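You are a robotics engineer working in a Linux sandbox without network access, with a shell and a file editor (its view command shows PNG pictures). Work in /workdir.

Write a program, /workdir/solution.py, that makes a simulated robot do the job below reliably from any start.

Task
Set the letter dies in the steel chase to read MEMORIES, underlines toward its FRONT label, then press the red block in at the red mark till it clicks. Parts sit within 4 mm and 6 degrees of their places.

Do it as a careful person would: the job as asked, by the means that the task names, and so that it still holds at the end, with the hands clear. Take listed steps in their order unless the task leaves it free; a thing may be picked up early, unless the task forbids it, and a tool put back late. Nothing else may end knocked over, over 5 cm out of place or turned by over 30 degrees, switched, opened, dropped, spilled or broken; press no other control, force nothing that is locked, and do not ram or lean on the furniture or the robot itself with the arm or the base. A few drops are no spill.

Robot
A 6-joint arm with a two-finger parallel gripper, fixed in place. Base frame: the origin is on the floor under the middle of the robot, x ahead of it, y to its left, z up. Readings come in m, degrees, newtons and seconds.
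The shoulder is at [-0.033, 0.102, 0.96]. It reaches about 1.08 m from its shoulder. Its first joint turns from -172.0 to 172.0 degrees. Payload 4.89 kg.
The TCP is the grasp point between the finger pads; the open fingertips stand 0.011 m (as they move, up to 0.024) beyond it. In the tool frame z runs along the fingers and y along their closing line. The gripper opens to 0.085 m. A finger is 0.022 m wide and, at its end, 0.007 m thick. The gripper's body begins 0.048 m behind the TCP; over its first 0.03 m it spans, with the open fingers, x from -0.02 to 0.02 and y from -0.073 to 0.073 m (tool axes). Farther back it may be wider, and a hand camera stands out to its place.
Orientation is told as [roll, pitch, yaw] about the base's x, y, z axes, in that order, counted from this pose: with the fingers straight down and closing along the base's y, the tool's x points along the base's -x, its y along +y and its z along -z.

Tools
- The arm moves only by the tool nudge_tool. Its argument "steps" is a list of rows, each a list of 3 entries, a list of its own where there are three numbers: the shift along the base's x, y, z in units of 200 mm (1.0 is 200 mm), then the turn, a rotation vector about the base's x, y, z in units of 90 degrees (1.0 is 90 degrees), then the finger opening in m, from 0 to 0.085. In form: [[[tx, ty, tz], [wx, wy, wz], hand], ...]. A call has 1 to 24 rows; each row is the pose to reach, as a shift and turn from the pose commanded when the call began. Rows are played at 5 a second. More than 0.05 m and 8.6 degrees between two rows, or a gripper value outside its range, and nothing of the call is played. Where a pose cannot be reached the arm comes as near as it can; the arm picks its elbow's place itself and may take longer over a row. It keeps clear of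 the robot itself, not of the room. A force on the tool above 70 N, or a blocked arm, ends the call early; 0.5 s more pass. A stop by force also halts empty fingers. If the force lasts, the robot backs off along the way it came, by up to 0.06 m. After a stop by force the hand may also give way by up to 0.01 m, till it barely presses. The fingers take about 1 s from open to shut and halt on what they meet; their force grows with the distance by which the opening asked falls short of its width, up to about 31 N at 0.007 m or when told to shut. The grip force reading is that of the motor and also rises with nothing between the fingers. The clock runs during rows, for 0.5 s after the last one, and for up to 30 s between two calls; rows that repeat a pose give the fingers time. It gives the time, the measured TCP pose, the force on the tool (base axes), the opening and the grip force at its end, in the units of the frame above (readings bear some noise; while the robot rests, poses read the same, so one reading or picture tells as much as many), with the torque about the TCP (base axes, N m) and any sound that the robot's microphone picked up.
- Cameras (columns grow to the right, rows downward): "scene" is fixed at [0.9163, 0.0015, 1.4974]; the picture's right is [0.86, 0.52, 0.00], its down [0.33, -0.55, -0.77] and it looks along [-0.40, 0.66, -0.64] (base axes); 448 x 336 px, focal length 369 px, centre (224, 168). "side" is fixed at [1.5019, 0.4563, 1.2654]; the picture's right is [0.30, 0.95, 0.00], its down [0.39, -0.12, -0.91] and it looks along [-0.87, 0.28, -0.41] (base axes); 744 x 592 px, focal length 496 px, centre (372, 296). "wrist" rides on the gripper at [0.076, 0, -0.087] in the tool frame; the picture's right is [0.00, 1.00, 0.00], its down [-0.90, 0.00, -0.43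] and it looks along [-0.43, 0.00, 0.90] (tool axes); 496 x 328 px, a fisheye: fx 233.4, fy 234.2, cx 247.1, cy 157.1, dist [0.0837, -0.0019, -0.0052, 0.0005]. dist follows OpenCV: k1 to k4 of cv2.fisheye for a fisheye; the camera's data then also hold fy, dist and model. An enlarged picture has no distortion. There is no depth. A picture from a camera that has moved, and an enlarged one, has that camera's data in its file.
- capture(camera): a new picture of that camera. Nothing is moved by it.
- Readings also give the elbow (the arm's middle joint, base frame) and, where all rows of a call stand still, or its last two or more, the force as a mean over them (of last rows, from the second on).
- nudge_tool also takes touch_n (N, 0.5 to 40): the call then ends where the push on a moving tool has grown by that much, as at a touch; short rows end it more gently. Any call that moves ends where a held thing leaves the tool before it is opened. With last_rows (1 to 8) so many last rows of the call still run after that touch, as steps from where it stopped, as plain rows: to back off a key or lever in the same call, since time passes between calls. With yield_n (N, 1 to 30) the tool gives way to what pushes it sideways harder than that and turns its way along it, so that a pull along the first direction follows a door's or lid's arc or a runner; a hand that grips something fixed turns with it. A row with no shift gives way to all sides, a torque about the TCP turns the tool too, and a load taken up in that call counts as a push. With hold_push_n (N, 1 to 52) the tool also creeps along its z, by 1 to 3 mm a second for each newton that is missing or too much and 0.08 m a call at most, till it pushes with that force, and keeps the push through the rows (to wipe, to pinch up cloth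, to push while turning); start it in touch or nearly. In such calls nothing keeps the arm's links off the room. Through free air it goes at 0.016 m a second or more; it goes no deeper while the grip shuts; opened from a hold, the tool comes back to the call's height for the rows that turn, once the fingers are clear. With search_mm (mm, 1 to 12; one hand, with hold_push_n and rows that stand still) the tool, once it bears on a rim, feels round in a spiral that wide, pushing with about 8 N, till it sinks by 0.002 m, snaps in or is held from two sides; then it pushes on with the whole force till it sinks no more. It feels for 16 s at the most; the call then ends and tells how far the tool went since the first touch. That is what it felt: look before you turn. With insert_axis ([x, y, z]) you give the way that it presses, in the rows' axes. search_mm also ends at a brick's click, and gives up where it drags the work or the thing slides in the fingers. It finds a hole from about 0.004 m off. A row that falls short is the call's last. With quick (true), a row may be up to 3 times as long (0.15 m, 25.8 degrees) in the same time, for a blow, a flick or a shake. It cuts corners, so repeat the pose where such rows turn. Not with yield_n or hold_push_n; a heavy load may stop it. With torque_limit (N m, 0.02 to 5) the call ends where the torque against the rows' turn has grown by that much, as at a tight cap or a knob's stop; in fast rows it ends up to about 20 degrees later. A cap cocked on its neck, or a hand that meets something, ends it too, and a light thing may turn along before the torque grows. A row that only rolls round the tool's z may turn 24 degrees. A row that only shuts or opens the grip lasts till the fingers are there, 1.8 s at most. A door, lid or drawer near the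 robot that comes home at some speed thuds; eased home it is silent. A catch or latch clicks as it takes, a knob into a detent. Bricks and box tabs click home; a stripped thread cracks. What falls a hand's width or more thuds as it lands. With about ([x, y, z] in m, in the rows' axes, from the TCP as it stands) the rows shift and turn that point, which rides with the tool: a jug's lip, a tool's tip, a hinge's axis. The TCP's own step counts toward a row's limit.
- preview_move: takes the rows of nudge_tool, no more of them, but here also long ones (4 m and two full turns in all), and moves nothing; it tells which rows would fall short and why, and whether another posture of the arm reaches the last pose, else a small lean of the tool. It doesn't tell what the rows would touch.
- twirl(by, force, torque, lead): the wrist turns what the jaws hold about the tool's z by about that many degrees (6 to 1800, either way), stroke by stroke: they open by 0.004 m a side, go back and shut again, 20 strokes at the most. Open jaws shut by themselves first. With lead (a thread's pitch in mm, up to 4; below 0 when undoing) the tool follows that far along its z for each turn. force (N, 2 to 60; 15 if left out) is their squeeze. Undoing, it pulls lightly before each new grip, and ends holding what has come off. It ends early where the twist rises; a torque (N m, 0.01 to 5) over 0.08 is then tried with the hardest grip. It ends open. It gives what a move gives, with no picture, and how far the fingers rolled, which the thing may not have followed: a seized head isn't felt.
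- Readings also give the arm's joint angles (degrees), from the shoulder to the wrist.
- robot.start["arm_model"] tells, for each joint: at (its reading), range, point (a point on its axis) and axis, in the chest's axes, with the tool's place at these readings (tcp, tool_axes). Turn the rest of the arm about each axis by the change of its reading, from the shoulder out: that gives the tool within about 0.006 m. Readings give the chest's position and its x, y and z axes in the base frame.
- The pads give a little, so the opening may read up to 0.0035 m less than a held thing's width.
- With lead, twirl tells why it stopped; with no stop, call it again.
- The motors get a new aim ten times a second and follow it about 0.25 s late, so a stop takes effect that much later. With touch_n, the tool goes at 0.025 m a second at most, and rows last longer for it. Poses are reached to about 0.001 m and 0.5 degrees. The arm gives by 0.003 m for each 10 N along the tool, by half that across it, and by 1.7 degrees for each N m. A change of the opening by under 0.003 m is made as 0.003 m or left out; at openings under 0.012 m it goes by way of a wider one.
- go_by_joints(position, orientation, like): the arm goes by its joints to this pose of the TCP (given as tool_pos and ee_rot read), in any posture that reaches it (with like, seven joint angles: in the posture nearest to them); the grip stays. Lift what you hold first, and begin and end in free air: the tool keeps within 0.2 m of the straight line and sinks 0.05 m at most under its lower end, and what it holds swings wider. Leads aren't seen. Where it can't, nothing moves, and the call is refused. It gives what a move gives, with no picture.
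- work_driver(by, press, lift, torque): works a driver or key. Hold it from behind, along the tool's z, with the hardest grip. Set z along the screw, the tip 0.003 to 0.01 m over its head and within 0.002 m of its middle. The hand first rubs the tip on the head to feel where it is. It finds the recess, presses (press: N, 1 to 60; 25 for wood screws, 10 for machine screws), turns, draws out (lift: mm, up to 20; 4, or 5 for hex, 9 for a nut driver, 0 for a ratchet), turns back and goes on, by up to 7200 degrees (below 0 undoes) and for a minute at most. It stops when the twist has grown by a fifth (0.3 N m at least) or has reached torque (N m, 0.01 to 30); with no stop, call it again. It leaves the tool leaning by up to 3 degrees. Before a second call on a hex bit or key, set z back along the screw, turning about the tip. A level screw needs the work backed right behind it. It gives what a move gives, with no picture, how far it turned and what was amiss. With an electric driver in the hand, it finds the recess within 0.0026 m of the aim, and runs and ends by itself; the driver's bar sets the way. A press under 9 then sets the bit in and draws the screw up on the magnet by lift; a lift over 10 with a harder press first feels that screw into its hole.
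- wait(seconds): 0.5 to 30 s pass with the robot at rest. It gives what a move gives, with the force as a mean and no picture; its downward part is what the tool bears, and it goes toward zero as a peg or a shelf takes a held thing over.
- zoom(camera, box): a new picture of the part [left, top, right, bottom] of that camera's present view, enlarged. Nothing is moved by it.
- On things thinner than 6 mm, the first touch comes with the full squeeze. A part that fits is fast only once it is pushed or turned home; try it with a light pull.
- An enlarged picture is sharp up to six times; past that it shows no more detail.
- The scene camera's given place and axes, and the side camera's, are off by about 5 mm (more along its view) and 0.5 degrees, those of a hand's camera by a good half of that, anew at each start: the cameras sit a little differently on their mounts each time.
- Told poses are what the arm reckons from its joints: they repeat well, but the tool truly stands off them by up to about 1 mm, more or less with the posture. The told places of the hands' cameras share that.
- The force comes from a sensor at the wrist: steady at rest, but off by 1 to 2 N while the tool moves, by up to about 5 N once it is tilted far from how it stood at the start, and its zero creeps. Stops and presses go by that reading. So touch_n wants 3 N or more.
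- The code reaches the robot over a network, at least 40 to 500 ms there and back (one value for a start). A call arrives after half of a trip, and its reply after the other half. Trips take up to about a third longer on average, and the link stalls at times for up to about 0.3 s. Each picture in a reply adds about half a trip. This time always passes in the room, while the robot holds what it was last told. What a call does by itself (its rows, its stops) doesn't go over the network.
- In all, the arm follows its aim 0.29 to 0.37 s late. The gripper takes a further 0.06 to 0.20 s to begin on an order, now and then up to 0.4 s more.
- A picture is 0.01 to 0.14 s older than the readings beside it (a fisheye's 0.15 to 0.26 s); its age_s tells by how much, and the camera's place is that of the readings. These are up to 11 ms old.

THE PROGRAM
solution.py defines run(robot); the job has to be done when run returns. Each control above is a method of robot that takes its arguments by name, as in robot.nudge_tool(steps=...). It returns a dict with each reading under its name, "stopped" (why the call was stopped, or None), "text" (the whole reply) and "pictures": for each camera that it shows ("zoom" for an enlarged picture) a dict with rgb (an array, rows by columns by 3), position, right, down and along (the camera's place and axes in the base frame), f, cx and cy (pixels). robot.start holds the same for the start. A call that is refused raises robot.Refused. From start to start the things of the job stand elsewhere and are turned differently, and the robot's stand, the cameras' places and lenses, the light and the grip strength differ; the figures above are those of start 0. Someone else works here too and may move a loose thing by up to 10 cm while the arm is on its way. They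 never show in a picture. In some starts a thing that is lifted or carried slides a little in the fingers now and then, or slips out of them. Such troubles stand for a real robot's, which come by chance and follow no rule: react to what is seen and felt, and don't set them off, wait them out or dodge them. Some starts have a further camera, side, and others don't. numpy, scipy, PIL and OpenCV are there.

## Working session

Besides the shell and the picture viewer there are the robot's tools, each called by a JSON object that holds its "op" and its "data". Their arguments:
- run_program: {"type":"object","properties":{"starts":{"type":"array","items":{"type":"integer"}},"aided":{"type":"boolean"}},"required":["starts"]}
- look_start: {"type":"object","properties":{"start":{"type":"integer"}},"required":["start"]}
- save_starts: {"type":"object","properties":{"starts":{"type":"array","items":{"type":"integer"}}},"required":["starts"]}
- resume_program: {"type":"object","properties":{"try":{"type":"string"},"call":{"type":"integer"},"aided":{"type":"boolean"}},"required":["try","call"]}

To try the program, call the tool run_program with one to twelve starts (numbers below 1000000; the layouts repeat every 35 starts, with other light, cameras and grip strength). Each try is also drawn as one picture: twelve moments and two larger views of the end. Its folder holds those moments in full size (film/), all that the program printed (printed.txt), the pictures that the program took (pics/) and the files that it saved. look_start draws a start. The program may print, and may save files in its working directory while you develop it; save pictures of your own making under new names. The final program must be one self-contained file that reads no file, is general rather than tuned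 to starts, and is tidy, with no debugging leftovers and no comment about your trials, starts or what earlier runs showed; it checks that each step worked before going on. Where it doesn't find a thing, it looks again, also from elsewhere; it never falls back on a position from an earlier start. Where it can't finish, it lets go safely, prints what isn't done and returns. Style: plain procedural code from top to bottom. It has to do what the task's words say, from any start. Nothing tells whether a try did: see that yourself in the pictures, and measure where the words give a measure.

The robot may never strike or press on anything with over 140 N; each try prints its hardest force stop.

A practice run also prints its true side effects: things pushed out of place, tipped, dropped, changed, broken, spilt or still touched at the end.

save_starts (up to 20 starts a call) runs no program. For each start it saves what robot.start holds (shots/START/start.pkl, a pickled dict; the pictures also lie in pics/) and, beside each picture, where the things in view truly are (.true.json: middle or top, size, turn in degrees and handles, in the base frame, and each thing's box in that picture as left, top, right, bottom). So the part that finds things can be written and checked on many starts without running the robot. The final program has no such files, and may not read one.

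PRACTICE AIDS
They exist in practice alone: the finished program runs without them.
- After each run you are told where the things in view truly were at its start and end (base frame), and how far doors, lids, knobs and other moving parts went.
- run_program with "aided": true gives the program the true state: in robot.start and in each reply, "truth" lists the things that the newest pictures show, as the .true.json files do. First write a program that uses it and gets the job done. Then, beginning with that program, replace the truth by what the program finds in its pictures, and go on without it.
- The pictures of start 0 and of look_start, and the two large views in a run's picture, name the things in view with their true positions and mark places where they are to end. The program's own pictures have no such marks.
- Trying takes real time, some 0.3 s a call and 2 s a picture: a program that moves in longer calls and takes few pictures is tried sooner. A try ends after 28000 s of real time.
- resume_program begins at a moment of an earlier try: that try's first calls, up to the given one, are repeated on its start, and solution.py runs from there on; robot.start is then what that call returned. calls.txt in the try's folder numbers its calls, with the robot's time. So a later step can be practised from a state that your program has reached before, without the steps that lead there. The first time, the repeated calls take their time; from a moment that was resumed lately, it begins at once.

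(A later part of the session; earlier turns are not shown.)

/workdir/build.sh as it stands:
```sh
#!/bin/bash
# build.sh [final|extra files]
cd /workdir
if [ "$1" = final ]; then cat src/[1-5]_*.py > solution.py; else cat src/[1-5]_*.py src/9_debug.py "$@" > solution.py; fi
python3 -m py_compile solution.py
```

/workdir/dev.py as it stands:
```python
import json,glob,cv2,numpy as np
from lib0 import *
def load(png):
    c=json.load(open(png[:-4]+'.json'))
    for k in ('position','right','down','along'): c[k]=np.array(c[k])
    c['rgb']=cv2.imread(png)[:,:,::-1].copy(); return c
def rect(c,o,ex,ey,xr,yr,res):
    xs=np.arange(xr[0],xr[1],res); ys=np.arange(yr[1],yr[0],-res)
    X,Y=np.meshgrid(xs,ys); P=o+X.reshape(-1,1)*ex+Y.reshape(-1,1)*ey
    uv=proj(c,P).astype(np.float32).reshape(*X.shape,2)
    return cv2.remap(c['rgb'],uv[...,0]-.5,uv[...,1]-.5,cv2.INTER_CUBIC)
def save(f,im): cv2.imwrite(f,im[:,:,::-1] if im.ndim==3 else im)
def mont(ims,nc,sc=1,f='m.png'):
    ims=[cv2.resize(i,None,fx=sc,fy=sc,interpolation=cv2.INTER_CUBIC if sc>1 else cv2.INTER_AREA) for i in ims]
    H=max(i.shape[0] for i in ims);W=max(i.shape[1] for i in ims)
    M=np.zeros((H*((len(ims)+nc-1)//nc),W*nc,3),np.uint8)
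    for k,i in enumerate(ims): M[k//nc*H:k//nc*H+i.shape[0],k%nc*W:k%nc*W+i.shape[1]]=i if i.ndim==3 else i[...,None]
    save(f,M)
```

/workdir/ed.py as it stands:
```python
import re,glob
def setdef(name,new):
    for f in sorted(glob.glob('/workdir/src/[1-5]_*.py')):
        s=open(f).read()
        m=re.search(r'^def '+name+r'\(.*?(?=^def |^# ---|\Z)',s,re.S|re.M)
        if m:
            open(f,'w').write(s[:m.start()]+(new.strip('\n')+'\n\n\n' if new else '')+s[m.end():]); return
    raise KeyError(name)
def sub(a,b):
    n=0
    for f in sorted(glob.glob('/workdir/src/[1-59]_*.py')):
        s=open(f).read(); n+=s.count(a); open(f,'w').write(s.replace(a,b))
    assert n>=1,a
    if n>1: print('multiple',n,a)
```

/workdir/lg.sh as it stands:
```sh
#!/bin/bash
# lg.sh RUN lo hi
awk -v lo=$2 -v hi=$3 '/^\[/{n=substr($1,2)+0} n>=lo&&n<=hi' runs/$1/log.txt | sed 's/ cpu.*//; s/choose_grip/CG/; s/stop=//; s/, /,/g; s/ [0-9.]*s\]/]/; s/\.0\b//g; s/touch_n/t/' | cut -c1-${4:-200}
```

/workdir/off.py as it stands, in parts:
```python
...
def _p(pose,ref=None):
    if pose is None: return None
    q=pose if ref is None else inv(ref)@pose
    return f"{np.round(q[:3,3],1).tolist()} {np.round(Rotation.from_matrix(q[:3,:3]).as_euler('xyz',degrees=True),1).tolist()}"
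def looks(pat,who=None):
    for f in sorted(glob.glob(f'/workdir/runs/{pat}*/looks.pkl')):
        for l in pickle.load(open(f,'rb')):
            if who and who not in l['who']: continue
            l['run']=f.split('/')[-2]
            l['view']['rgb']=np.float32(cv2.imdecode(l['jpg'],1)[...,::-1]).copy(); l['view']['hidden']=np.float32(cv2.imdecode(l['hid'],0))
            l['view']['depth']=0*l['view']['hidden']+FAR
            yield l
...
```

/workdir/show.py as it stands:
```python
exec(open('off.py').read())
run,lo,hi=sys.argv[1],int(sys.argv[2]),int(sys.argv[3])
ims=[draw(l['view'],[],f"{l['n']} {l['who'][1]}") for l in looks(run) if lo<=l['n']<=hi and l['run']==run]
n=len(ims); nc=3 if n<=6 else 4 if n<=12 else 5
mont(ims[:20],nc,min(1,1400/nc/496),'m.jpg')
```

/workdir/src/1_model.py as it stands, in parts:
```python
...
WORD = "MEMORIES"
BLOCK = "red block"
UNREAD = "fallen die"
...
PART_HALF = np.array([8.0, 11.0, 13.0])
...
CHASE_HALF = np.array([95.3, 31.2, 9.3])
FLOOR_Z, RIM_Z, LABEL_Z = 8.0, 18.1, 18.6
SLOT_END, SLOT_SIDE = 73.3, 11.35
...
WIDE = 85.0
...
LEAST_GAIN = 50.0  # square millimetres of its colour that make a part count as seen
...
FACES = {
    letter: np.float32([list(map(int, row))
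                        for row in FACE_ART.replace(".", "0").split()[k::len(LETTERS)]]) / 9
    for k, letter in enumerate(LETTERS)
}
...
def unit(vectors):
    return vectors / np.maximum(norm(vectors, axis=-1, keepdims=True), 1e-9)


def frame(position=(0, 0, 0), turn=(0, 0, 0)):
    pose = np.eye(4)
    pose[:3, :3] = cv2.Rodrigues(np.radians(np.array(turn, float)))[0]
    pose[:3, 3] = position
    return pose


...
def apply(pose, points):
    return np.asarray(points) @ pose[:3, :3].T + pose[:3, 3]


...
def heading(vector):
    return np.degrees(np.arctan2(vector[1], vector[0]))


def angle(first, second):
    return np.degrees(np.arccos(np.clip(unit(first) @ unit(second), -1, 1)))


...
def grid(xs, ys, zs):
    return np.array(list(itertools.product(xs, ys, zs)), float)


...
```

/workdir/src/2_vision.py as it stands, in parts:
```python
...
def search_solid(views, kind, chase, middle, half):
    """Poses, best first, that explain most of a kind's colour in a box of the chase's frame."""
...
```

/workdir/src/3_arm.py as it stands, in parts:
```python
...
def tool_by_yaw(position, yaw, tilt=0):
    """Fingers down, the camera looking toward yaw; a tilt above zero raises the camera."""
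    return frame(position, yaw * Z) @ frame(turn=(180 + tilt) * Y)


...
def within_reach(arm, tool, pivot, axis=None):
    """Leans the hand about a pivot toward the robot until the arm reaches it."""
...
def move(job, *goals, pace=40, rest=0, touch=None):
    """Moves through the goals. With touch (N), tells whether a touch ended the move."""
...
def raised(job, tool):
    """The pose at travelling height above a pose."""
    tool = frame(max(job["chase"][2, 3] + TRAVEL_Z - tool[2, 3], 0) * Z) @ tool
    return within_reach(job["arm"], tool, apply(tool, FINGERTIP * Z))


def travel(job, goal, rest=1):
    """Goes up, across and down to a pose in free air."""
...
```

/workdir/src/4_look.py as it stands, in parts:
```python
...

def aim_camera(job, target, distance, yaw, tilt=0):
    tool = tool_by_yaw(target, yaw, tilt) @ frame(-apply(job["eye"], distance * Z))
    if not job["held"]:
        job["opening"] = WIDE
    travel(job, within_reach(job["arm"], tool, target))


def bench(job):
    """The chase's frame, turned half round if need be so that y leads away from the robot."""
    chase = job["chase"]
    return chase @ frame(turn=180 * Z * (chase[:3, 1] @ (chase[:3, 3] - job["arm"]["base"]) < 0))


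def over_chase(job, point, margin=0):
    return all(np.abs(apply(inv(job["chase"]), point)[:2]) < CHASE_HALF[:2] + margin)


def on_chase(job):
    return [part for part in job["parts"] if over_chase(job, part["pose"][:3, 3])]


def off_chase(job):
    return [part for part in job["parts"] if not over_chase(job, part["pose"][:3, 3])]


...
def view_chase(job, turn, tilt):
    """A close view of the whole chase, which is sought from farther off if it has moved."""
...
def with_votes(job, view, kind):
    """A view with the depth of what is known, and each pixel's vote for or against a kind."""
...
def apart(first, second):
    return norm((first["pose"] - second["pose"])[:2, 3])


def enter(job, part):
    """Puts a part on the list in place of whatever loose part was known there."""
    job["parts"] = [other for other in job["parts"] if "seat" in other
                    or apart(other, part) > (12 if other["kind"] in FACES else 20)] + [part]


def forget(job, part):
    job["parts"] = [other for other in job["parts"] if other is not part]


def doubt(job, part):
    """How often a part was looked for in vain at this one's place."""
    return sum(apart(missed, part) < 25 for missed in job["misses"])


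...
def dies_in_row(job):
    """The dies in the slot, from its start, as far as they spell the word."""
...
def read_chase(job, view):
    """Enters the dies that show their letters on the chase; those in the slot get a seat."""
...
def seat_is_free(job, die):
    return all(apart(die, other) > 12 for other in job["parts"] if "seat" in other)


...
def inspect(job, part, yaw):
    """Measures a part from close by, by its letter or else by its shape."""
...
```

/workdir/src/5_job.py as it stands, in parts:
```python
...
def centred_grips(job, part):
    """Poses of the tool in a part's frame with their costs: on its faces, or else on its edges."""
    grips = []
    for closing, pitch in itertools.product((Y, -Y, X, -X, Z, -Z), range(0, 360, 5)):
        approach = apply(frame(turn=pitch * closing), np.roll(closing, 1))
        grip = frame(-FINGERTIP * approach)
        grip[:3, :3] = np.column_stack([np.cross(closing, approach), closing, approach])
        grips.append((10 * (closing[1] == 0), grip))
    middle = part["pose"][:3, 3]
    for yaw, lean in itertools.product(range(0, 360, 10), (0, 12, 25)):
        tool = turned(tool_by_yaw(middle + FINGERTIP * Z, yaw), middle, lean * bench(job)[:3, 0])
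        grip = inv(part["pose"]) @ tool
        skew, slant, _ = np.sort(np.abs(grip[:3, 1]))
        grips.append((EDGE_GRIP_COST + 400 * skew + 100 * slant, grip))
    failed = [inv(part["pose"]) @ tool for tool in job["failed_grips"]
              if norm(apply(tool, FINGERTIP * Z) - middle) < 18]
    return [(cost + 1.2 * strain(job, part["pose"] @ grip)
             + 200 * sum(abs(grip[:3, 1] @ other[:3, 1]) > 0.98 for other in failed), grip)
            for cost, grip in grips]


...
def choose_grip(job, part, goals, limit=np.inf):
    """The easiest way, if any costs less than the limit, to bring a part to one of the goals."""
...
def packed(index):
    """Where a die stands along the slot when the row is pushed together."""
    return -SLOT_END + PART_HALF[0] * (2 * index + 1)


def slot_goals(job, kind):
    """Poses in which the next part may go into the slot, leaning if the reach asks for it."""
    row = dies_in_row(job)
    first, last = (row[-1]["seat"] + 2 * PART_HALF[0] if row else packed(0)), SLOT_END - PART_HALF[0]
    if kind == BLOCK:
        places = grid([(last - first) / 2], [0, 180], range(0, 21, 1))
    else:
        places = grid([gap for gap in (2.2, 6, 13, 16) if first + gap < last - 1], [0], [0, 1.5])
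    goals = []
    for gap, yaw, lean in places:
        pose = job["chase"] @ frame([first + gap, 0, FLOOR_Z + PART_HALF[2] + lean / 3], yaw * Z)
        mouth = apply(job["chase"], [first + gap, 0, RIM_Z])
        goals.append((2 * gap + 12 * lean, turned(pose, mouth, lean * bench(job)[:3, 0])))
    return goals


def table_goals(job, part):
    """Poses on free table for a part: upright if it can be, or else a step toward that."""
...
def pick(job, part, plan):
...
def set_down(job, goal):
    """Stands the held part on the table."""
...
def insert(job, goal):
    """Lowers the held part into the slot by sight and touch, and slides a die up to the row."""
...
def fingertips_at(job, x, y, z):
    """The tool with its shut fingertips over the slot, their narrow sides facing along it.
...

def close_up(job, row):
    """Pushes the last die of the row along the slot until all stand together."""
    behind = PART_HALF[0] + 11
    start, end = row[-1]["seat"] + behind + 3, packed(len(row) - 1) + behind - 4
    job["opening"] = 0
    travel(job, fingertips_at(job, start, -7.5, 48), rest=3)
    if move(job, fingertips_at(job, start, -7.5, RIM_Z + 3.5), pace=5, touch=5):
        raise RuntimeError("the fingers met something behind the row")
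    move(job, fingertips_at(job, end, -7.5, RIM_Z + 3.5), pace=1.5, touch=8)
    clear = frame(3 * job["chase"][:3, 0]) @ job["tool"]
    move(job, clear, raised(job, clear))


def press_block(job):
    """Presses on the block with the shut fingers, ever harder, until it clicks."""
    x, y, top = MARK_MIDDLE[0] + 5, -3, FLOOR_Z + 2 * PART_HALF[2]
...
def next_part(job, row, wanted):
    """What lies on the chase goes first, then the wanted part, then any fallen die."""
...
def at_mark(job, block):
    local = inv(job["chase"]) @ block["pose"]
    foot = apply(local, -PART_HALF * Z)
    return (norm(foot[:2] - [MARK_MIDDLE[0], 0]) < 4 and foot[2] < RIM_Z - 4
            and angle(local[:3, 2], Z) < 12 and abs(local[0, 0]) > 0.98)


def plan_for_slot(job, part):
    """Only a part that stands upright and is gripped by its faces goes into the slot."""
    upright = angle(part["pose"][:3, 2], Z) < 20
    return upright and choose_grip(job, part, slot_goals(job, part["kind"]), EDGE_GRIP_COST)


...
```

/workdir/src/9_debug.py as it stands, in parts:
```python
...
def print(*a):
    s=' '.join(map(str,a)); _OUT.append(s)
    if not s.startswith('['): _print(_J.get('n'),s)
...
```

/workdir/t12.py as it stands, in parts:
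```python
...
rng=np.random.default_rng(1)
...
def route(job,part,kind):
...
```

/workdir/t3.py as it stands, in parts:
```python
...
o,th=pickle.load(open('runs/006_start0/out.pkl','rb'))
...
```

View /workdir/m.jpg

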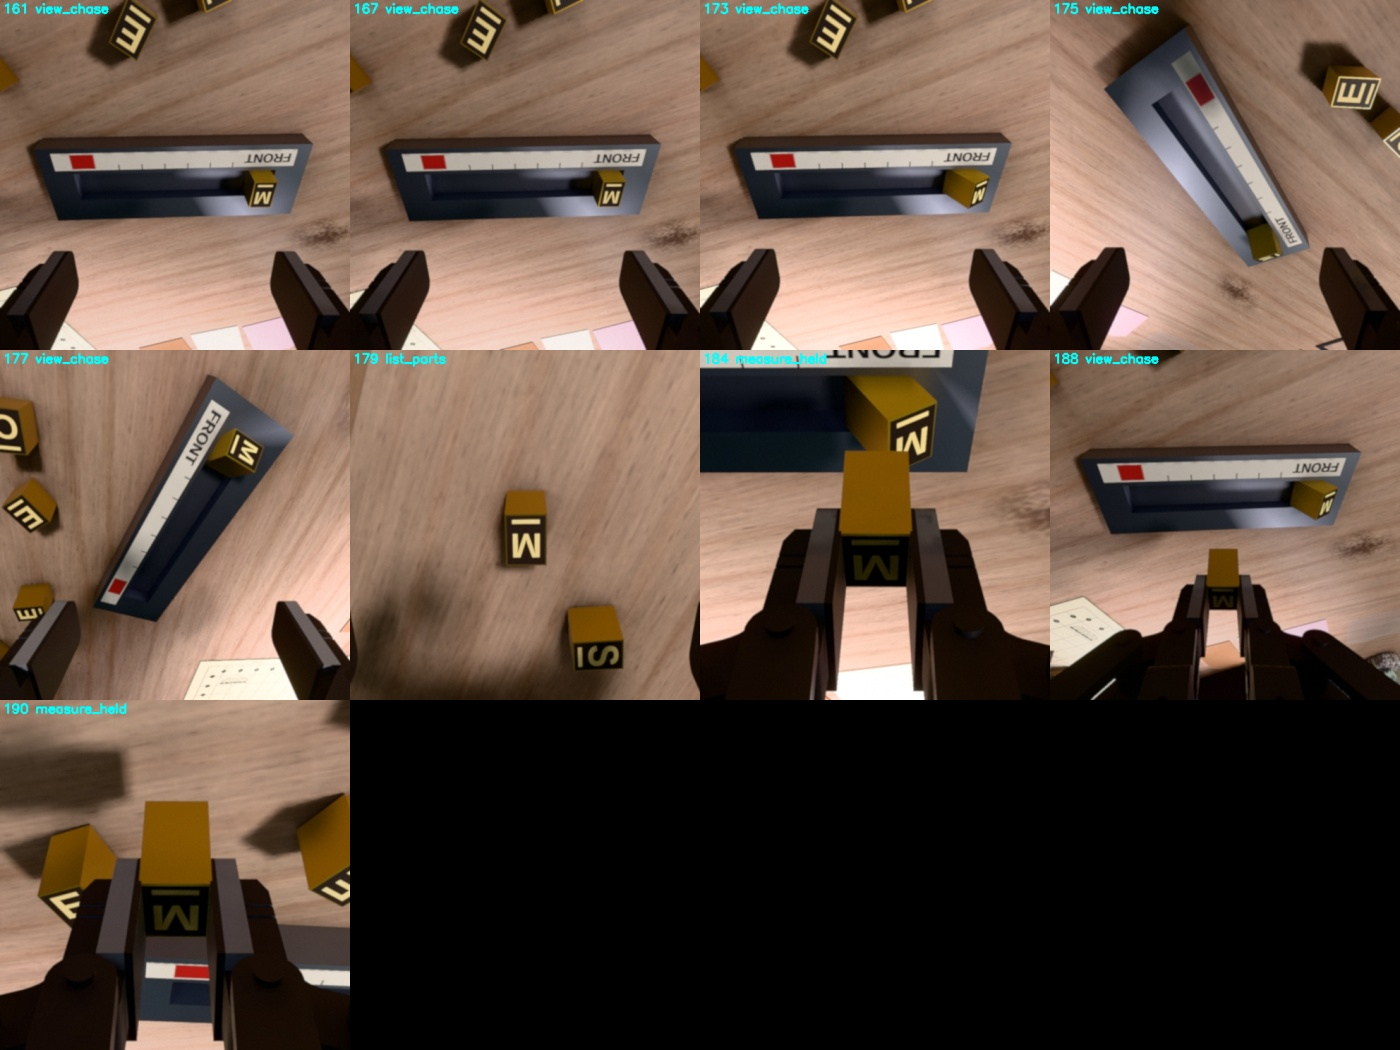

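```bash
cd /workdir && ./lg.sh 013_start25 100 150 190 | grep -v "spot_chase\|chase_in\|measure_held\|set_fing\|'t': 5" | head -20; echo; ./lg.sh 013_start14 60 345 170 | grep -v "spot_chase\|chase_in\|measure_held\|'t': 5\|search_solid red" | head -90; python3 show.py 013_start25 108 128
```

```text
Looking again,as HARNESS DROP.
[112] search_solid red block n=3 0 [-57.3,-1.2,15] [12.8,21,88.4]
[112] search_solid fallen die n=3 491 [-25.9,-1.1,15] [109.9,-71.1,-16.9]
[112] check_row [('E','[-49.2,-0.3,21] [0,0,0.2]'),('fallen die','[-25.9,-1.1,15] [109.9,-71.1,-16.9]')] row 2
[116] survey [('fallen die',[733,611],-59),('O',[700,539],62),('I',[677,431],-111),('E',[621,534],136),('S',[619,670],-21),('R',[569,646],-25),('red block',[844,459],0)]
[126] search_solid fallen die n=5 479 [-24.6,-0.2,17.4] [-89.2,51.8,-88.6]
[126] inspect_solid fallen die [-25.8,-0.7,19.5] [87.9,53,-92.5]
[126] CG fallen die [733.5,610.8,779.1] [87.9,53,-134.2] -> None
Looking again,as there is no way to grip the fallen die.
[133] search_solid red block n=3 0 [-57.3,-1.2,15] [12.8,21,88.4]
[133] search_solid fallen die n=3 490 [-25.3,-1.7,15] [-109.4,69.8,162.7]
[133] check_row [('E','[-48.6,-0.3,21] [0,0,-0]'),('fallen die','[-25.3,-1.7,15] [-109.4,69.8,162.7]')] row 2
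[137] survey [('fallen die',[733,610],121),('I',[677,431],-111),('O',[700,539],62),('E',[621,534],136),('S',[619,671],-22),('R',[569,646],-25),('red block',[844,459],0)]
[147] search_solid fallen die n=5 476 [-25,-0.8,18.1] [99.3,-53.9,84.4]
[147] inspect_solid fallen die [-25.2,-0.9,19.8] [87.5,52.9,-91.9]
[147] CG fallen die [733.5,610.6,779.4] [87.5,52.9,-133.4] -> None
Looking again,as there is no way to grip the fallen die.

[61] check_row [('M','[-65.2,-0.4,21] [0,0,-0.3]'),('E','[-49.2,-0.3,21] [0,0,-0.2]')] row 2
[61] CG M [771.4,438.8,772] [0,0,-46.9] -> grip [0,-4.7,26.2] [0,-20,90] w16 o28 goal [-17.2,-0,21] [0,0,0]
[63] CG M [771.1,439.2,772] [0,0,-46.9] -> grip [0,-4.7,26.2] [0,-20,90] w16 o28 goal [-17.2,-0,21] [0,0,0]
[66] set_fingers 15.9
[69] set_fingers 0
Looking again,as HARNESS DROP.
[76] search_solid fallen die n=3 136 [-28.6,49.2,17.8] [-53.4,-48,153]
[76] check_row [('M','[-65.3,-0.5,21] [0,0,-0.2]'),('E','[-49.2,-0.3,21] [0,0,-0.2]')] row 2
[82] survey [('I',[651,479],-135),('E',[627,540],56),('red block',[725,485],0),('R',[560,611],115),('O',[692,651],79),('S',[578,662],4),('fallen die',[813,711],0)]
[90] search_solid fallen die n=3 540 [-30.3,69.1,11.7] [-179.3,-1.5,-151.4]
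[90] inspect_solid fallen die [-30.1,68.2,13] [180,-0,27.8]
[90] CG fallen die [817.2,716.2,772] [180,-0,-20.5] -> grip [0,11.5,-22.8] [180,-45,90] w16 o22 goal [-0,-120,13] [180,0,93.3]
[93] set_fingers 15.9
[107] search_solid fallen die n=3 512 [1,-120.5,12.7] [180,-1.3,93.8]
[107] inspect_solid fallen die [0.8,-120.8,13] [-180,-0,93.4]
[107] CG fallen die [696.6,567.4,772] [-180,-0,45.1] -> grip [-16,0,-18.7] [180,30,0] w22 o34 goal [-0,-120,8] [-138.3,90,0]
[110] set_fingers 21.9
[126] search_solid fallen die n=3 636 [0.7,-119.7,7] [-149.6,75.5,-13.8]
[126] inspect_solid fallen die [0.8,-121.1,8] [-41.3,-90,0]
[126] CG fallen die [696.4,567.2,767] [-89.7,-90,0] -> grip [24.2,0,0] [-0,90,0] w22 o34 goal [-0,-120,8] [78.3,-90,0]
[129] set_fingers 21.9
[143] search_solid fallen die n=3 598 [0.2,-121.1,7.6] [-177.7,-77.9,-102.5]
[143] inspect_solid fallen die [-0.1,-121.2,8] [101.3,90,0]
[143] CG fallen die [695.7,567.8,767] [149.6,90,0] -> grip [-21,0,12.1] [0,60,180] w22 o34 goal [-0,-120,13] [0,0,18.3]
[146] set_fingers 21.9
[155] CG M [695.8,569.8,772] [0,0,-30.2] -> grip [0,-4.7,26.2] [0,-20,90] w16 o28 goal [-17.2,0,21] [0,0,-0]
[158] set_fingers 15.9
[162] play {'t': 9} True tool [-17.6,-5.2,46.8] [0.1,-20.2,89.8] F [0.5,-0.9,0.6] part [-17.5,0.1,20.8] [0.2,0.1,-0.2]
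[167] check_row [('E','[-48.8,-0.5,21] [0,0,-0.1]'),('M','[-17.7,0.2,21] [0,0,-0.1]')] row 3
[170] play {'t': 8} False tool [-14.5,-6.2,46.9] [14.9,-0.4,-0.1] F [6.7,-0.9,-0.3]
[173] check_row [('E','[-48.2,-0.4,21] [0,0,-0.2]'),('M','[-31.7,-0.4,21] [0,0,-0.3]')] row 3
[173] CG O [691.6,651.4,772] [0,0,79.5] -> None
[175] CG O [691.7,651,772] [0,0,79.8] -> None
[175] CG O [691.7,651,772] [0,0,79.8] -> grip [-2.1,0,24.1] [0,-5,0] w22 o34 goal [0,-120,13] [0,0,3.4]
[178] set_fingers 21.9
[184] CG O [696.4,569.2,772.2] [0,0,-44.9] -> grip [0,-4.7,26.2] [0,-20,90] w16 o28 goal [0.3,-0,21] [0,0,-0]
[186] CG O [695.9,569.2,772] [0,0,-45.2] -> grip [0,-4.7,26.2] [0,-20,90] w16 o28 goal [0.3,-0,21] [0,0,-0]
[189] set_fingers 15.9
   TEXT 190 stopped in row 4: the held thing left the tool; the commanded pose is now the measured one
Looking again,as a part has slipped out of the fingers.
[197] search_solid fallen die n=3 7 [-29.6,2,15] [47.3,-17.4,41]
[197] check_row [('E','[-48.4,-0,21] [0,0,-0.3]'),('M','[-31.9,-0,21] [0,0,-0.4]')] row 3
[200] survey [('O',[696,570],-43),('E',[627,540],56),('I',[651,479],-135),('red block',[725,485],0),('S',[578,663],4),('R',[560,612],115)]
[200] CG O [696.4,570.4,772] [0,0,-43.2] -> grip [0,-4.7,26.2] [0,-20,90] w16 o28 goal [0.2,0,21] [0,0,-0]
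[202] CG O [696.7,570.3,772] [0,0,-44.2] -> grip [0,-4.7,26.2] [0,-20,90] w16 o28 goal [0.2,0,21] [0,0,-0]
[205] set_fingers 15.9
[209] play {'t': 9} True tool [0.3,-5.7,57.1] [-0.1,-19.9,90.2] F [0.3,-1,-0.9] part [0.3,-0.8,32.2] [-0.1,-0.1,0.1]
[213] play {'t': 9} True tool [0.8,-4.8,56.9] [-0.1,-19.8,90.2] F [-0.2,-2.3,-0.8] part [0.4,-1,32] [-0.2,-0.1,0.2]
[217] play {'t': 9} True tool [-0.4,-3.5,58] [-0.1,-20.3,90.2] F [0.5,-1.4,0.9] part [-0.5,0.9,33.1] [0.3,-0.1,0.1]
[221] play {'t': 9} True tool [0.4,-5.4,46.9] [-0.1,-20.2,90.2] F [0.4,-1.2,0.4] part [0.1,-1.4,22] [0.2,-0.1,0.2]
[226] check_row [('M','[-31.7,-0.4,21] [0,0,-0.4]'),('O','[0.5,0.2,21] [0,0,0.6]')] row 4
[229] play {'t': 8} True tool [1.8,-6.3,46] [14.8,-0,-0.2] F [1.7,-0.4,-0.4]
[232] check_row [('M','[-33.3,-0.5,21] [0,0,-0.3]'),('O','[-17.2,0.1,21] [0,0,0]')] row 4
[232] CG R [559.8,611.6,772] [0,0,115] -> grip [0,-4.7,26.2] [0,-20,90] w16 o28 goal [14.8,0,21] [0,0,0]
[235] CG R [560.4,611.4,772] [0,0,115.1] -> grip [0,-4.7,26.2] [0,-20,90] w16 o28 goal [14.8,0,21] [0,0,0]
[238] set_fingers 15.9
[243] play {'t': 9} True tool [15.6,-4.3,46.6] [0.2,-20.4,89.8] F [0.5,-0.5,0.3] part [15.2,0.4,20.9] [0.4,0.2,-0.1]
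[248] check_row [('O','[-17,0.2,21] [0,0,-0.2]'),('R','[14.9,-0,21] [0,0,-0.7]')] row 5
[251] play {'t': 8} True tool [17.6,-6.4,46.7] [15.3,-0.3,-0.5] F [2.1,-1.2,-0.2]
[254] check_row [('O','[-17.2,0.1,21] [0,0,0.2]'),('R','[-1.1,0.3,21] [0,0,-0.2]')] row 5
[254] CG I [650.7,479.2,772] [0,0,-134.7] -> grip [0,-4.7,26.2] [0,-20,90] w16 o28 goal [30.9,-0,21] [0,0,-0]
[256] CG I [651.1,479.7,772] [0,0,-134.7] -> grip [0,-4.7,26.2] [0,-20,90] w16 o28 goal [30.9,-0,21] [0,0,-0]
[259] set_fingers 15.9
[262] set_fingers 0
Looking again,as HARNESS DROP.
[269] search_solid fallen die n=3 6 [-1.1,5.5,15.6] [-88.3,21.5,-148.1]
[269] check_row [('O','[-17.4,1.3,21] [0,0,0.2]'),('R','[-1.3,1.4,21] [0,0,-0.2]')] row 5
[272] survey [('E',[627,540],56),('red block',[725,485],0),('fallen die',[751,575],0),('S',[578,662],4)]
[280] search_solid fallen die n=3 578 [30.7,-73.9,10.3] [92.3,1.1,173]
[280] inspect_solid fallen die [30.4,-74.6,11] [90,0,172.2]
[280] CG fallen die [750.8,576.1,770] [90,0,123.9] -> grip [0,24.2,-0] [-90,-90,0] w16 o28 goal [-0,-120,11] [90,-0,3.3]
[283] set_fingers 15.9
[299] search_solid fallen die n=3 494 [-0.2,-121.2,10.8] [-96.7,-1.6,-177]
[299] inspect_solid fallen die [-0,-121.2,11] [90,0,3.9]
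[299] CG fallen die [695.8,567.7,770] [90,0,-44.4] -> grip [0,21,12.1] [0,60,90] w16 o28 goal [-0,-120,13] [0,0,-131.7]
[302] set_fingers 15.9
   TEXT 303 stopped in row 5: the held thing left the tool; the commanded pose is now the measured one
Looking again,as a part has slipped out of the fingers.
[310] search_solid fallen die n=3 6 [0.9,1.3,19.1] [-40.3,13.1,-149.8]
[310] check_row [('O','[-17.3,0.2,21] [0,0,0.1]'),('R','[-1.3,0.3,21] [0,0,-0.1]')] row 5
[313] survey [('E',[627,540],56),('red block',[725,485],0),('fallen die',[697,568],0),('S',[578,662],4)]
[321] search_solid fallen die n=3 496 [-0.4,-121,10.8] [-94,-0.1,-180]
[321] inspect_solid fallen die [-0.2,-120.7,11] [-90,-0,-178.8]
[321] CG fallen die [696.3,568.5,770] [-90,0,132.9] -> grip [0,-21,12.1] [0,60,-90] w16 o28 goal [-0,-120,13] [0,0,48.3]
[324] set_fingers 15.9
[334] CG I [697.4,568.2,772] [0,0,-0.3] -> grip [0,-4.7,26.2] [0,-20,90] w16 o28 goal [30.8,-0,21] [0,0,0]
[337] set_fingers 15.9
   TEXT 338 stopped in row 10: the held thing left the tool; the commanded pose is now the measured one
Looking again,as a part has slipped out of the fingers.
[345] search_solid fallen die n=3 8 [6.4,-5.3,17.7] [34.7,-30.4,63]
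```

View /workdir/m.jpg

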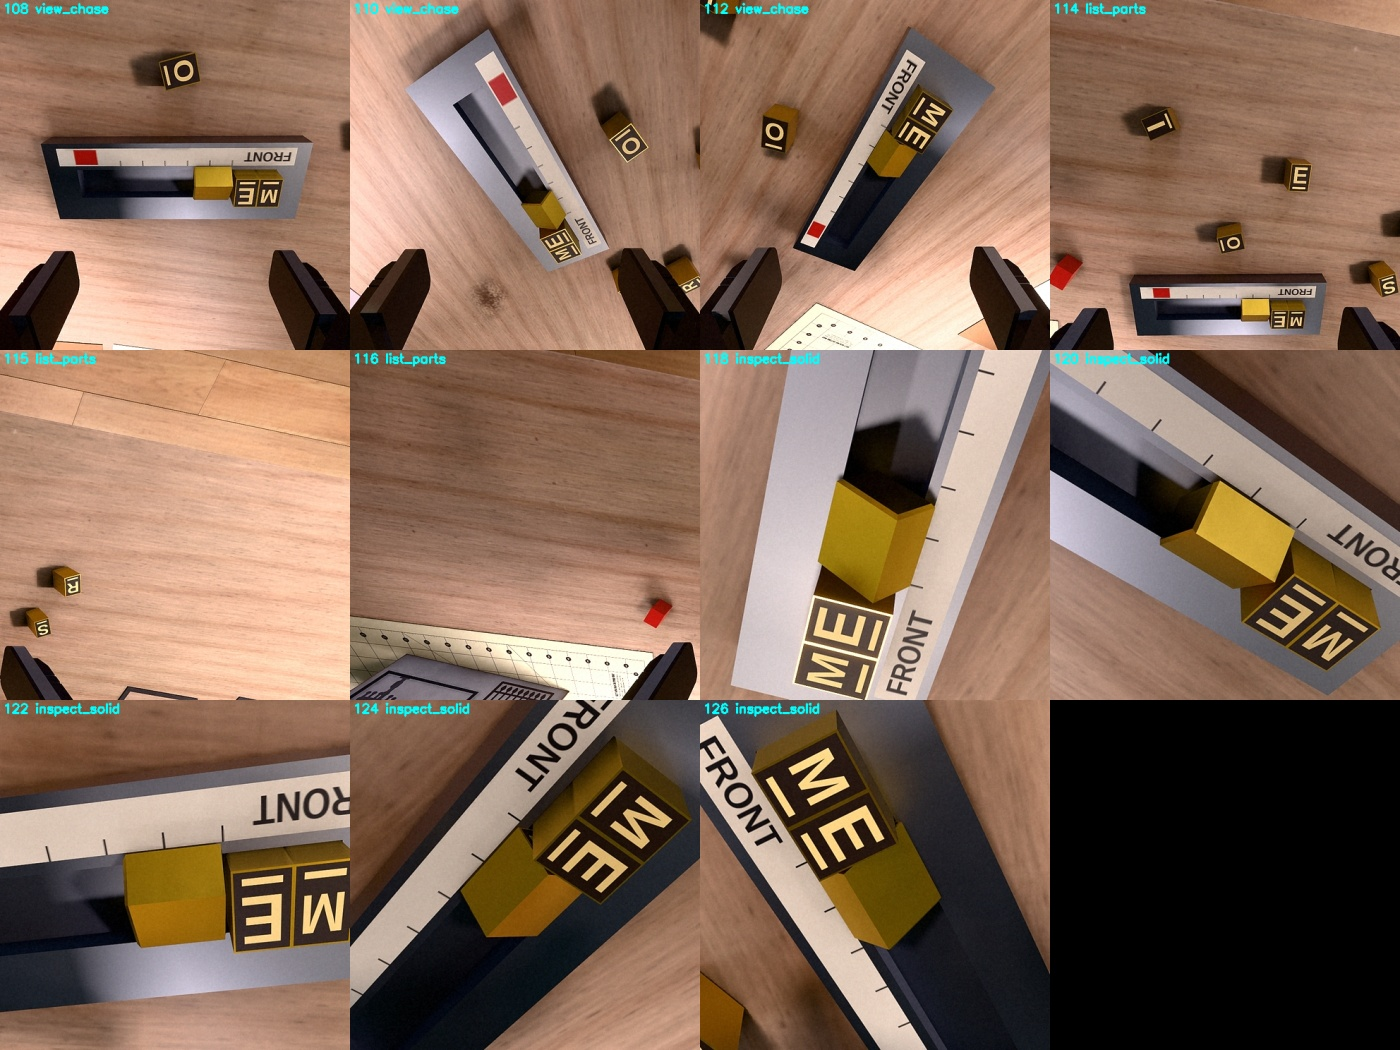

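```bash
cd /workdir && ./lg.sh 013_start14 345 380 190 | grep -v "spot_chase\|chase_in\|measure_held\|search_solid red" | uniq -c | head -30; cat > t15.py <<'E'
exec(open('off.py').read())
L=[l for l in looks('013_start14') if l['n']>345]
for l in L[:14]:
    j=l['job']; print(l['n'],l['who'][1:3],_p(j['tool']@frame(turn=180*Y),j['chase']),np.round(apply(inv(j['chase']),l['view']['pose'][:3,3])), round(angle(j['tool'][:3,2],-Z)))
print(j['arm'], j['eye'].round(2))
E
python3 t15.py
```

```text
      1 [345] search_solid fallen die n=3 8 [6.4,-5.3,17.7] [34.7,-30.4,63]
      1 [345] check_row [('O','[-17.4,0.1,21] [0,0,0.1]'),('R','[-1.4,0.2,21] [0,0,-0]')] row 5
      1 [360] survey [('E',[627,540],56),('S',[578,662],4),('red block',[726,486],0),('fallen die',[880,685],0)]
      1 Looking again,as a place is out of reach.
      1 [371] search_solid fallen die n=3 8 [3.2,-0.9,15.2] [-52.2,27.3,-126.8]
      1 [371] check_row [('O','[-17.7,-0.2,21] [0,0,0.2]'),('R','[-1.7,-0,21] [0,0,0.1]')] row 5
347 ['list_parts', 'survey'] [-0.2, -111.2, 205.0] [0.2, -0.2, 90.0] [  -1. -190.  295.] 0
348 ['list_parts', 'survey'] [-0.2, -111.2, 205.0] [0.2, -0.2, 90.0] [  -1. -190.  295.] 0
349 ['list_parts', 'survey'] [-0.2, -111.2, 205.0] [0.2, -0.2, 90.0] [  -1. -190.  295.] 0
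351 ['list_parts', 'survey'] [-121.8, -71.4, 200.0] [-8.9, -1.8, -179.8] [-41. -86. 287.] 9
352 ['list_parts', 'survey'] [-121.8, -71.4, 200.0] [-8.9, -1.8, -179.8] [-41. -86. 287.] 9
353 ['list_parts', 'survey'] [-121.8, -71.4, 200.0] [-8.9, -1.8, -179.8] [-41. -86. 287.] 9
356 ['list_parts', 'survey'] [122.3, -70.8, 200.4] [8.6, -1.6, -0.3] [ 42. -83. 288.] 9
357 ['list_parts', 'survey'] [122.3, -70.8, 200.4] [8.6, -1.6, -0.3] [ 42. -83. 288.] 9
358 ['list_parts', 'survey'] [122.3, -70.8, 200.4] [8.6, -1.6, -0.3] [ 42. -83. 288.] 9
360 ['list_parts', 'survey'] [0.4, -25.6, 180.4] [0.0, -16.3, 90.1] [  -1. -126.  245.] 16
362 ['list_parts', 'inspect'] [33.9, 41.6, 86.8] [-1.1, -29.6, 90.5] [ 32. -71. 126.] 30
364 ['inspect_solid', 'g'] [49.0, 43.8, 81.9] [-19.7, -27.1, 139.5] [110. -50. 121.] 33
367 ['view_chase', 'check_row'] [-0.1, -22.6, 121.7] [-0.1, -14.1, 90.1] [  -2. -120.  190.] 14
369 ['view_chase', 'check_row'] [14.0, -23.0, 119.4] [-7.6, -14.4, 151.8] [ 94. -81. 186.] 16
{'base': array([ 5.99e+01, -1.00e-01,  9.60e+02]), 'offset': np.float64(133.96608), 'span': np.float64(816.9133375355925), 'link': np.float64(100.01283), 'hand': np.float64(242.06920000000002), 'twist': np.float64(171.0)} [[ -0.    -0.9   -0.43  75.7 ]
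 [  1.     0.    -0.     0.4 ]
 [  0.    -0.43   0.9  -84.1 ]
 [  0.     0.     0.     1.  ]]
```

```bash
cd /workdir
cat > e5.py <<'E'
from ed import *
setdef('close_up','''
def close_up(job, row):
    """Pushes the last die of the row along the slot, as low as can be so that it doesn't tip."""
    behind = PART_HALF[0] + 11
    start, end = row[-1]["seat"] + behind + 3, packed(len(row) - 1) + behind - 3
    height = RIM_Z - 1.5 if start + 13 < SLOT_END else RIM_Z + 1
    job["opening"] = 0
    travel(job, fingertips_at(job, start, -6, 48), rest=3)
    tool = fingertips_at(job, start, -6, height)
    if move(job, tool, pace=5, touch=5) and (job["tool"] - tool)[2, 3] > 2:
        raise RuntimeError("the fingers met something behind the row")
    move(job, fingertips_at(job, end, -6, height), pace=1.5, touch=8)
    clear = frame(3 * job["chase"][:3, 0]) @ job["tool"]
    move(job, clear, raised(job, clear))
''')
setdef('check_row','''
def find_strays(job, views):
    """The block, and a die that shows no letter, if they are seen on the chase or by it."""
    strays = []
    for kind in (BLOCK, UNREAD):
        poses, gain = search_solid([with_votes(job, view, kind) for view in views], kind,
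                                   job["chase"], 28 * Z, CHASE_HALF + 18)
        stray = dict(kind=kind, pose=poses[0])
        if gain > LEAST_GAIN and doubt(job, stray) < 2:
            strays.append(stray)
    return strays


def check_row(job, thorough=False):
    """Enters what is in and on the chase; from three sides if that isn't just the known row."""
    before, views = on_chase(job), []
    for turn, tilt in ((0, 0), (60, -10), (-60, -10)):
        views.append(view_chase(job, turn, tilt))
        if len(views) == 1:
            job["parts"] = off_chase(job)
        read_chase(job, views[-1])
        if len(dies_in_row(job)) == len(on_chase(job)) >= len(before) and not thorough:
            return
    # A die that is no longer read keeps its seat only if a stray part lies on top of it.
    unseen = [die for die in before if "seat" in die and seat_is_free(job, die)]
    job["parts"] += unseen
    strays = find_strays(job, views)
    gone = [die for die in unseen
            if not any(apart(stray, die) < 24 and (stray["pose"] - die["pose"])[2, 3] > 11
                       for stray in strays)]
    for die in gone:
        forget(job, die)
    for stray in find_strays(job, views) if gone else strays:
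        enter(job, stray)
''')
setdef('aim_camera','''
def aim_camera(job, target, distance, yaw, tilt=0):
    """Points the wrist camera at a place, or as far out toward it as the arm gets."""
    arm = job["arm"]
    out = (target - arm["base"]) * [1, 1, 0]
    target = target - unit(out) * max(norm(out) - arm["span"] - arm["hand"], 0)
    tool = tool_by_yaw(target, yaw, tilt) @ frame(-apply(job["eye"], distance * Z))
    if not job["held"]:
        job["opening"] = WIDE
    travel(job, within_reach(arm, tool, target))
''')
sub('''places = grid([gap for gap in (2.2, 6, 13, 16) if first + gap < last - 1], [0], [0, 1.5])''',
'''places = grid(np.minimum((2.2, 6, 13, 16), last - first - 1), [0], [0, 1.5])''')
E
python3 e5.py; cat t12.py; cat t13.py
```

```text
exec(open('off.py').read())
from tab import things
rng=np.random.default_rng(1)
def mk(s):
    d=pickle.load(open(f'shots/{s}/start.pkl','rb')); th=things(s)
    job=dict(arm=measure_arm(d),clicks=0,parts=[],misses=[],failed_grips=[]); note(job,d); job['eye']=inv(job['tool'])@make_view(d['pictures']['wrist'],frame())['told']
    ch=[t for t in th if t['name']=='steel chase'][0]; job['chase']=frame([*1000*np.array(ch['centre'][:2]),760],ch['yaw']*Z)
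    dies=[t for t in th if t['name']=='letter die']
    job['parts']=[dict(kind=k,pose=frame([*1000*np.array(t['centre'][:2]),773],t['yaw']*Z)) for k,t in zip(WORD,dies)]
    b=[t for t in th if t['name']=='locking block'][0]
    job['parts'].append(dict(kind=BLOCK,pose=frame(1000*np.array(b['centre']),b['yaw']*Z)@frame(turn=b['tilt']*-Y)))
    pl=[p['pose'][:3,3] for p in job['parts']]+list(apply(job['chase'],grid((-1,1),(-1,1),[0])*CHASE_HALF)); job['ground']=cv2.convexHull(np.float32(pl)[:,:2].copy())
    return job
def seat(job,i): job['parts'][i]=dict(kind=WORD[i],seat=packed(i),pose=job['chase']@frame([packed(i),0,21]))
def route(job,part,kind):
    out=''
    for k in range(5):
        if part['kind']==UNREAD and part['pose'][2,2]>.99 and not over_chase(job,part['pose'][:3,3]): part['kind']=kind
        r=part['kind']!=UNREAD and plan_for_slot(job,part)
        if r:
            l=round(angle(r['goal'][:3,2],Z)); t=round(angle((r['goal']@r['grip'])[:3,2],-Z))
            return out+('W' if r['width']>19 else 'n')+(str(t) if t else '')+(f'L{l}' if l else '')+('!' if r['cost']>20 else '')
        r=choose_grip(job,part,table_goals(job,part))
        if not r: return out+'NONE'
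        out+='t' if np.abs(r['grip'][:3,1]).max()>.9999 else 'e'; part['pose']=laid_flat(r['goal'],760)
    return out+'LOOP'
if __name__=='__main__':
  for s in range(35):
    job=mk(s); o=[]; t=time.time()
    for i in range(9):
        o.append(route(job,job['parts'][i],None))
        if i<8: seat(job,i)
    print(s,' '.join(o),f'{time.time()-t:.0f}s')
exec(open('t12.py').read().split("if __name__")[0])
from collections import Counter
def rest(job,pose,way,boxes):
    for k in range(400):
        q=frame(0.25*way)@pose
        if least_gap(boxes,placed(q,PART_BOX[None]))<=1e-6: break
        pose=q
    return pose
for mode in('tilt','tilt'):
    c=Counter(); T=0
    for it in range(24):
        s=int(rng.integers(35)); job=mk(s); n=int(rng.integers(1,8)); ch=job['chase']
        for i in range(n): seat(job,i)
        part=job['parts'][n]; part['kind']=UNREAD
        Q=frame(turn=Rotation.create_group('O').as_rotvec(degrees=True)[rng.integers(24)])
        B=np.concatenate([placed(ch,chase_boxes()),np.delete(obstacles(job,part),1,0)])
        if mode in('tilt','inslot'):
            p=frame(turn=(mode=='tilt')*rng.uniform(20,70)*X)@Q; p[:3,3]=[packed(n-1)+8+PART_HALF@np.abs(p[0,:3])+rng.uniform(.8,5),rng.uniform(-3,3)*(mode=='tilt'),70]
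            p=rest(job,ch@p,-Z,B)
        elif mode=='rim':
            sg=rng.choice([-1,1]); p=frame(turn=rng.uniform(0,360)*Z)@Q; p[:3,3]=[packed(n-1)-rng.uniform(0,10),sg*30,RIM_Z+1+PART_HALF@np.abs(p[2,:3])]
            p=frame(-Z)@rest(job,ch@p,-sg*ch[:3,1],B)
        else:
            sg=rng.choice([-1,1]); p=frame(turn=rng.uniform(0,360)*Z)@Q; h=1+PART_HALF@np.abs(p[2,:3])
            if mode=='wall': p[:3,3]=apply(ch,[rng.uniform(-70,70),sg*52,h])
            else: p[:3,3]=job['parts'][n+1]['pose'][:3,3]+sg*ch[:3,1]*34; p[2,3]=760+h
            p=frame(-Z)@rest(job,p,-sg*ch[:3,1],B)
        part['pose']=p; t=time.time(); r=route(job,part,WORD[n]); T=max(T,time.time()-t)
        c[r.split('W')[0].split('n')[0]]+=1
        if 'O' in r: print(mode,s,r,_p(p,ch))
    print(mode,dict(c),round(T))
```

```bash
cd /workdir && cat > e5.py <<'E'
from ed import *
setdef('advance','''
def plan_for_table(job, part):
    """The part, or else a die that is in the fingers' way to it, and how to put that aside."""
    for other in sorted(job["parts"], key=lambda other: apart(other, part)):
        if other is part or other["kind"] in FACES and apart(other, part) < 45:
            plan = choose_grip(job, other, table_goals(job, other))
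            if plan:
                return other, plan
    raise RuntimeError(f"there is no way to grip the {part['kind']}")


def put_aside(job, part):
    part, plan = plan_for_table(job, part)
    pick(job, part, plan)
    set_down(job, plan["goal"])
    if over_chase(job, part["pose"][:3, 3], 15):
        check_row(job)


def advance(job):
    """Does the next step of the job."""
    row = dies_in_row(job)
    wanted = WORD[len(row)] if len(row) < len(WORD) else BLOCK
    part = next_part(job, row, wanted)
    slack = row[-1]["seat"] - packed(len(row) - 1) if row else 0
    if slack > (2 if job["closed"] == len(row) else 1) and not over_chase(job, part["pose"][:3, 3], 5):
        close_up(job, row)
        job["closed"] = len(row)
        check_row(job)
        return
    plan = part["kind"] == wanted != BLOCK and plan_for_slot(job, part)
    sight = -(part["pose"] @ plan["grip"])[:3, 0] if plan else bench(job)[:3, 1]
    part = inspect(job, part, heading(sight))
    if part["kind"] in FACES and part["kind"] != wanted:
        return
    if not (part["kind"] == wanted == BLOCK and at_mark(job, part)):
        plan = part["kind"] == wanted and plan_for_slot(job, part)
        if not plan:
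            put_aside(job, part)
            return
        pick(job, part, plan)
        insert(job, plan["goal"])
    if wanted == BLOCK:
        press_block(job)
    check_row(job)
''')
E
python3 e5.py; cat > t15.py <<'E'
exec(open('t12.py').read().split("if __name__")[0])
l=[l for l in looks('013_start25') if l['n']==126][0]; j=l['job']
def E(p,e): 
    q=frame(p); q[:3,:3]=Rotation.from_euler('xyz',e,degrees=True).as_matrix(); return q
part=dict(kind=UNREAD,pose=j['chase']@E([-25.8,-0.7,19.5],[87.9,53,-92.5])); enter(j,part)
for k in range(3):
    t=time.time(); o,pl=plan_for_table(j,part); print(o['kind'],_p(pl['grip']),pl['width'],pl['opening'],pl['cost'],time.time()-t)
    if o is part: break
    o['pose']=pl['goal']; o.pop('seat')
l=[l for l in looks('013_start14') if l['n']==364][0]; j=l['job']
from collections import Counter
for y in (50,70,90,110,130,150):
  c=Counter()
  for it in range(6):
    Q=frame(turn=Rotation.create_group('O').as_rotvec(degrees=True)[rng.integers(24)])
    p=frame(turn=rng.uniform(0,360)*Z)@Q; p[:3,3]=apply(j['chase'],[rng.uniform(-40,40),y,PART_HALF@np.abs(p[2,:3])])
    part=dict(kind=UNREAD,pose=p); c[route(j,part,'I')]+=1
  print(y,round(norm((p[:3,3]-j['arm']['base'])[:2])),dict(c))
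E
python3 t15.py
```

```text
E [-0.6, 0.0, 33.2] [180.0, 15.0, 180.0] 22.0 34.0 356.67644628099174 1.7340786457061768
fallen die [-24.5, 14.7, 0.0] [-90.0, 0.0, -130.0] 26.0 32.0 29.97920110192837 0.5609509944915771
50 1024 {'NONE': 3, 'ttn16L1': 2, 'ttn20': 1}
70 1044 {'tn20': 1, 'ttn20': 2, 'NONE': 3}
90 1064 {'NONE': 6}
110 1084 {'NONE': 6}
130 1104 {'NONE': 6}
150 1124 {'NONE': 6}
```

```bash
cd /workdir && cat > e5.py <<'E'
from ed import *
sub('range(0, 360, 10), (0, 12, 25))','range(0, 360, 10), (0, 12, 25, 40, 52))')
E
python3 e5.py; python3 t15.py
```

```text
E [-0.6, 0.0, 33.2] [180.0, 15.0, 180.0] 22.0 34.0 356.67644628099174 2.567233085632324
fallen die [-24.5, 14.7, 0.0] [-90.0, 0.0, -130.0] 26.0 32.0 29.97920110192837 0.6329424381256104
50 1024 {'NONE': 3, 'ttn16L1': 2, 'ttn20': 1}
70 1044 {'tn20': 1, 'ttn20': 2, 'etttn20': 1, 'etn16L1': 1, 'en20': 1}
90 1064 {'NONE': 5, 'etttn20': 1}
110 1084 {'NONE': 6}
130 1104 {'NONE': 6}
150 1124 {'NONE': 6}
```

```bash
cd /workdir && ./build.sh && echo ok
```

```text
ok
```

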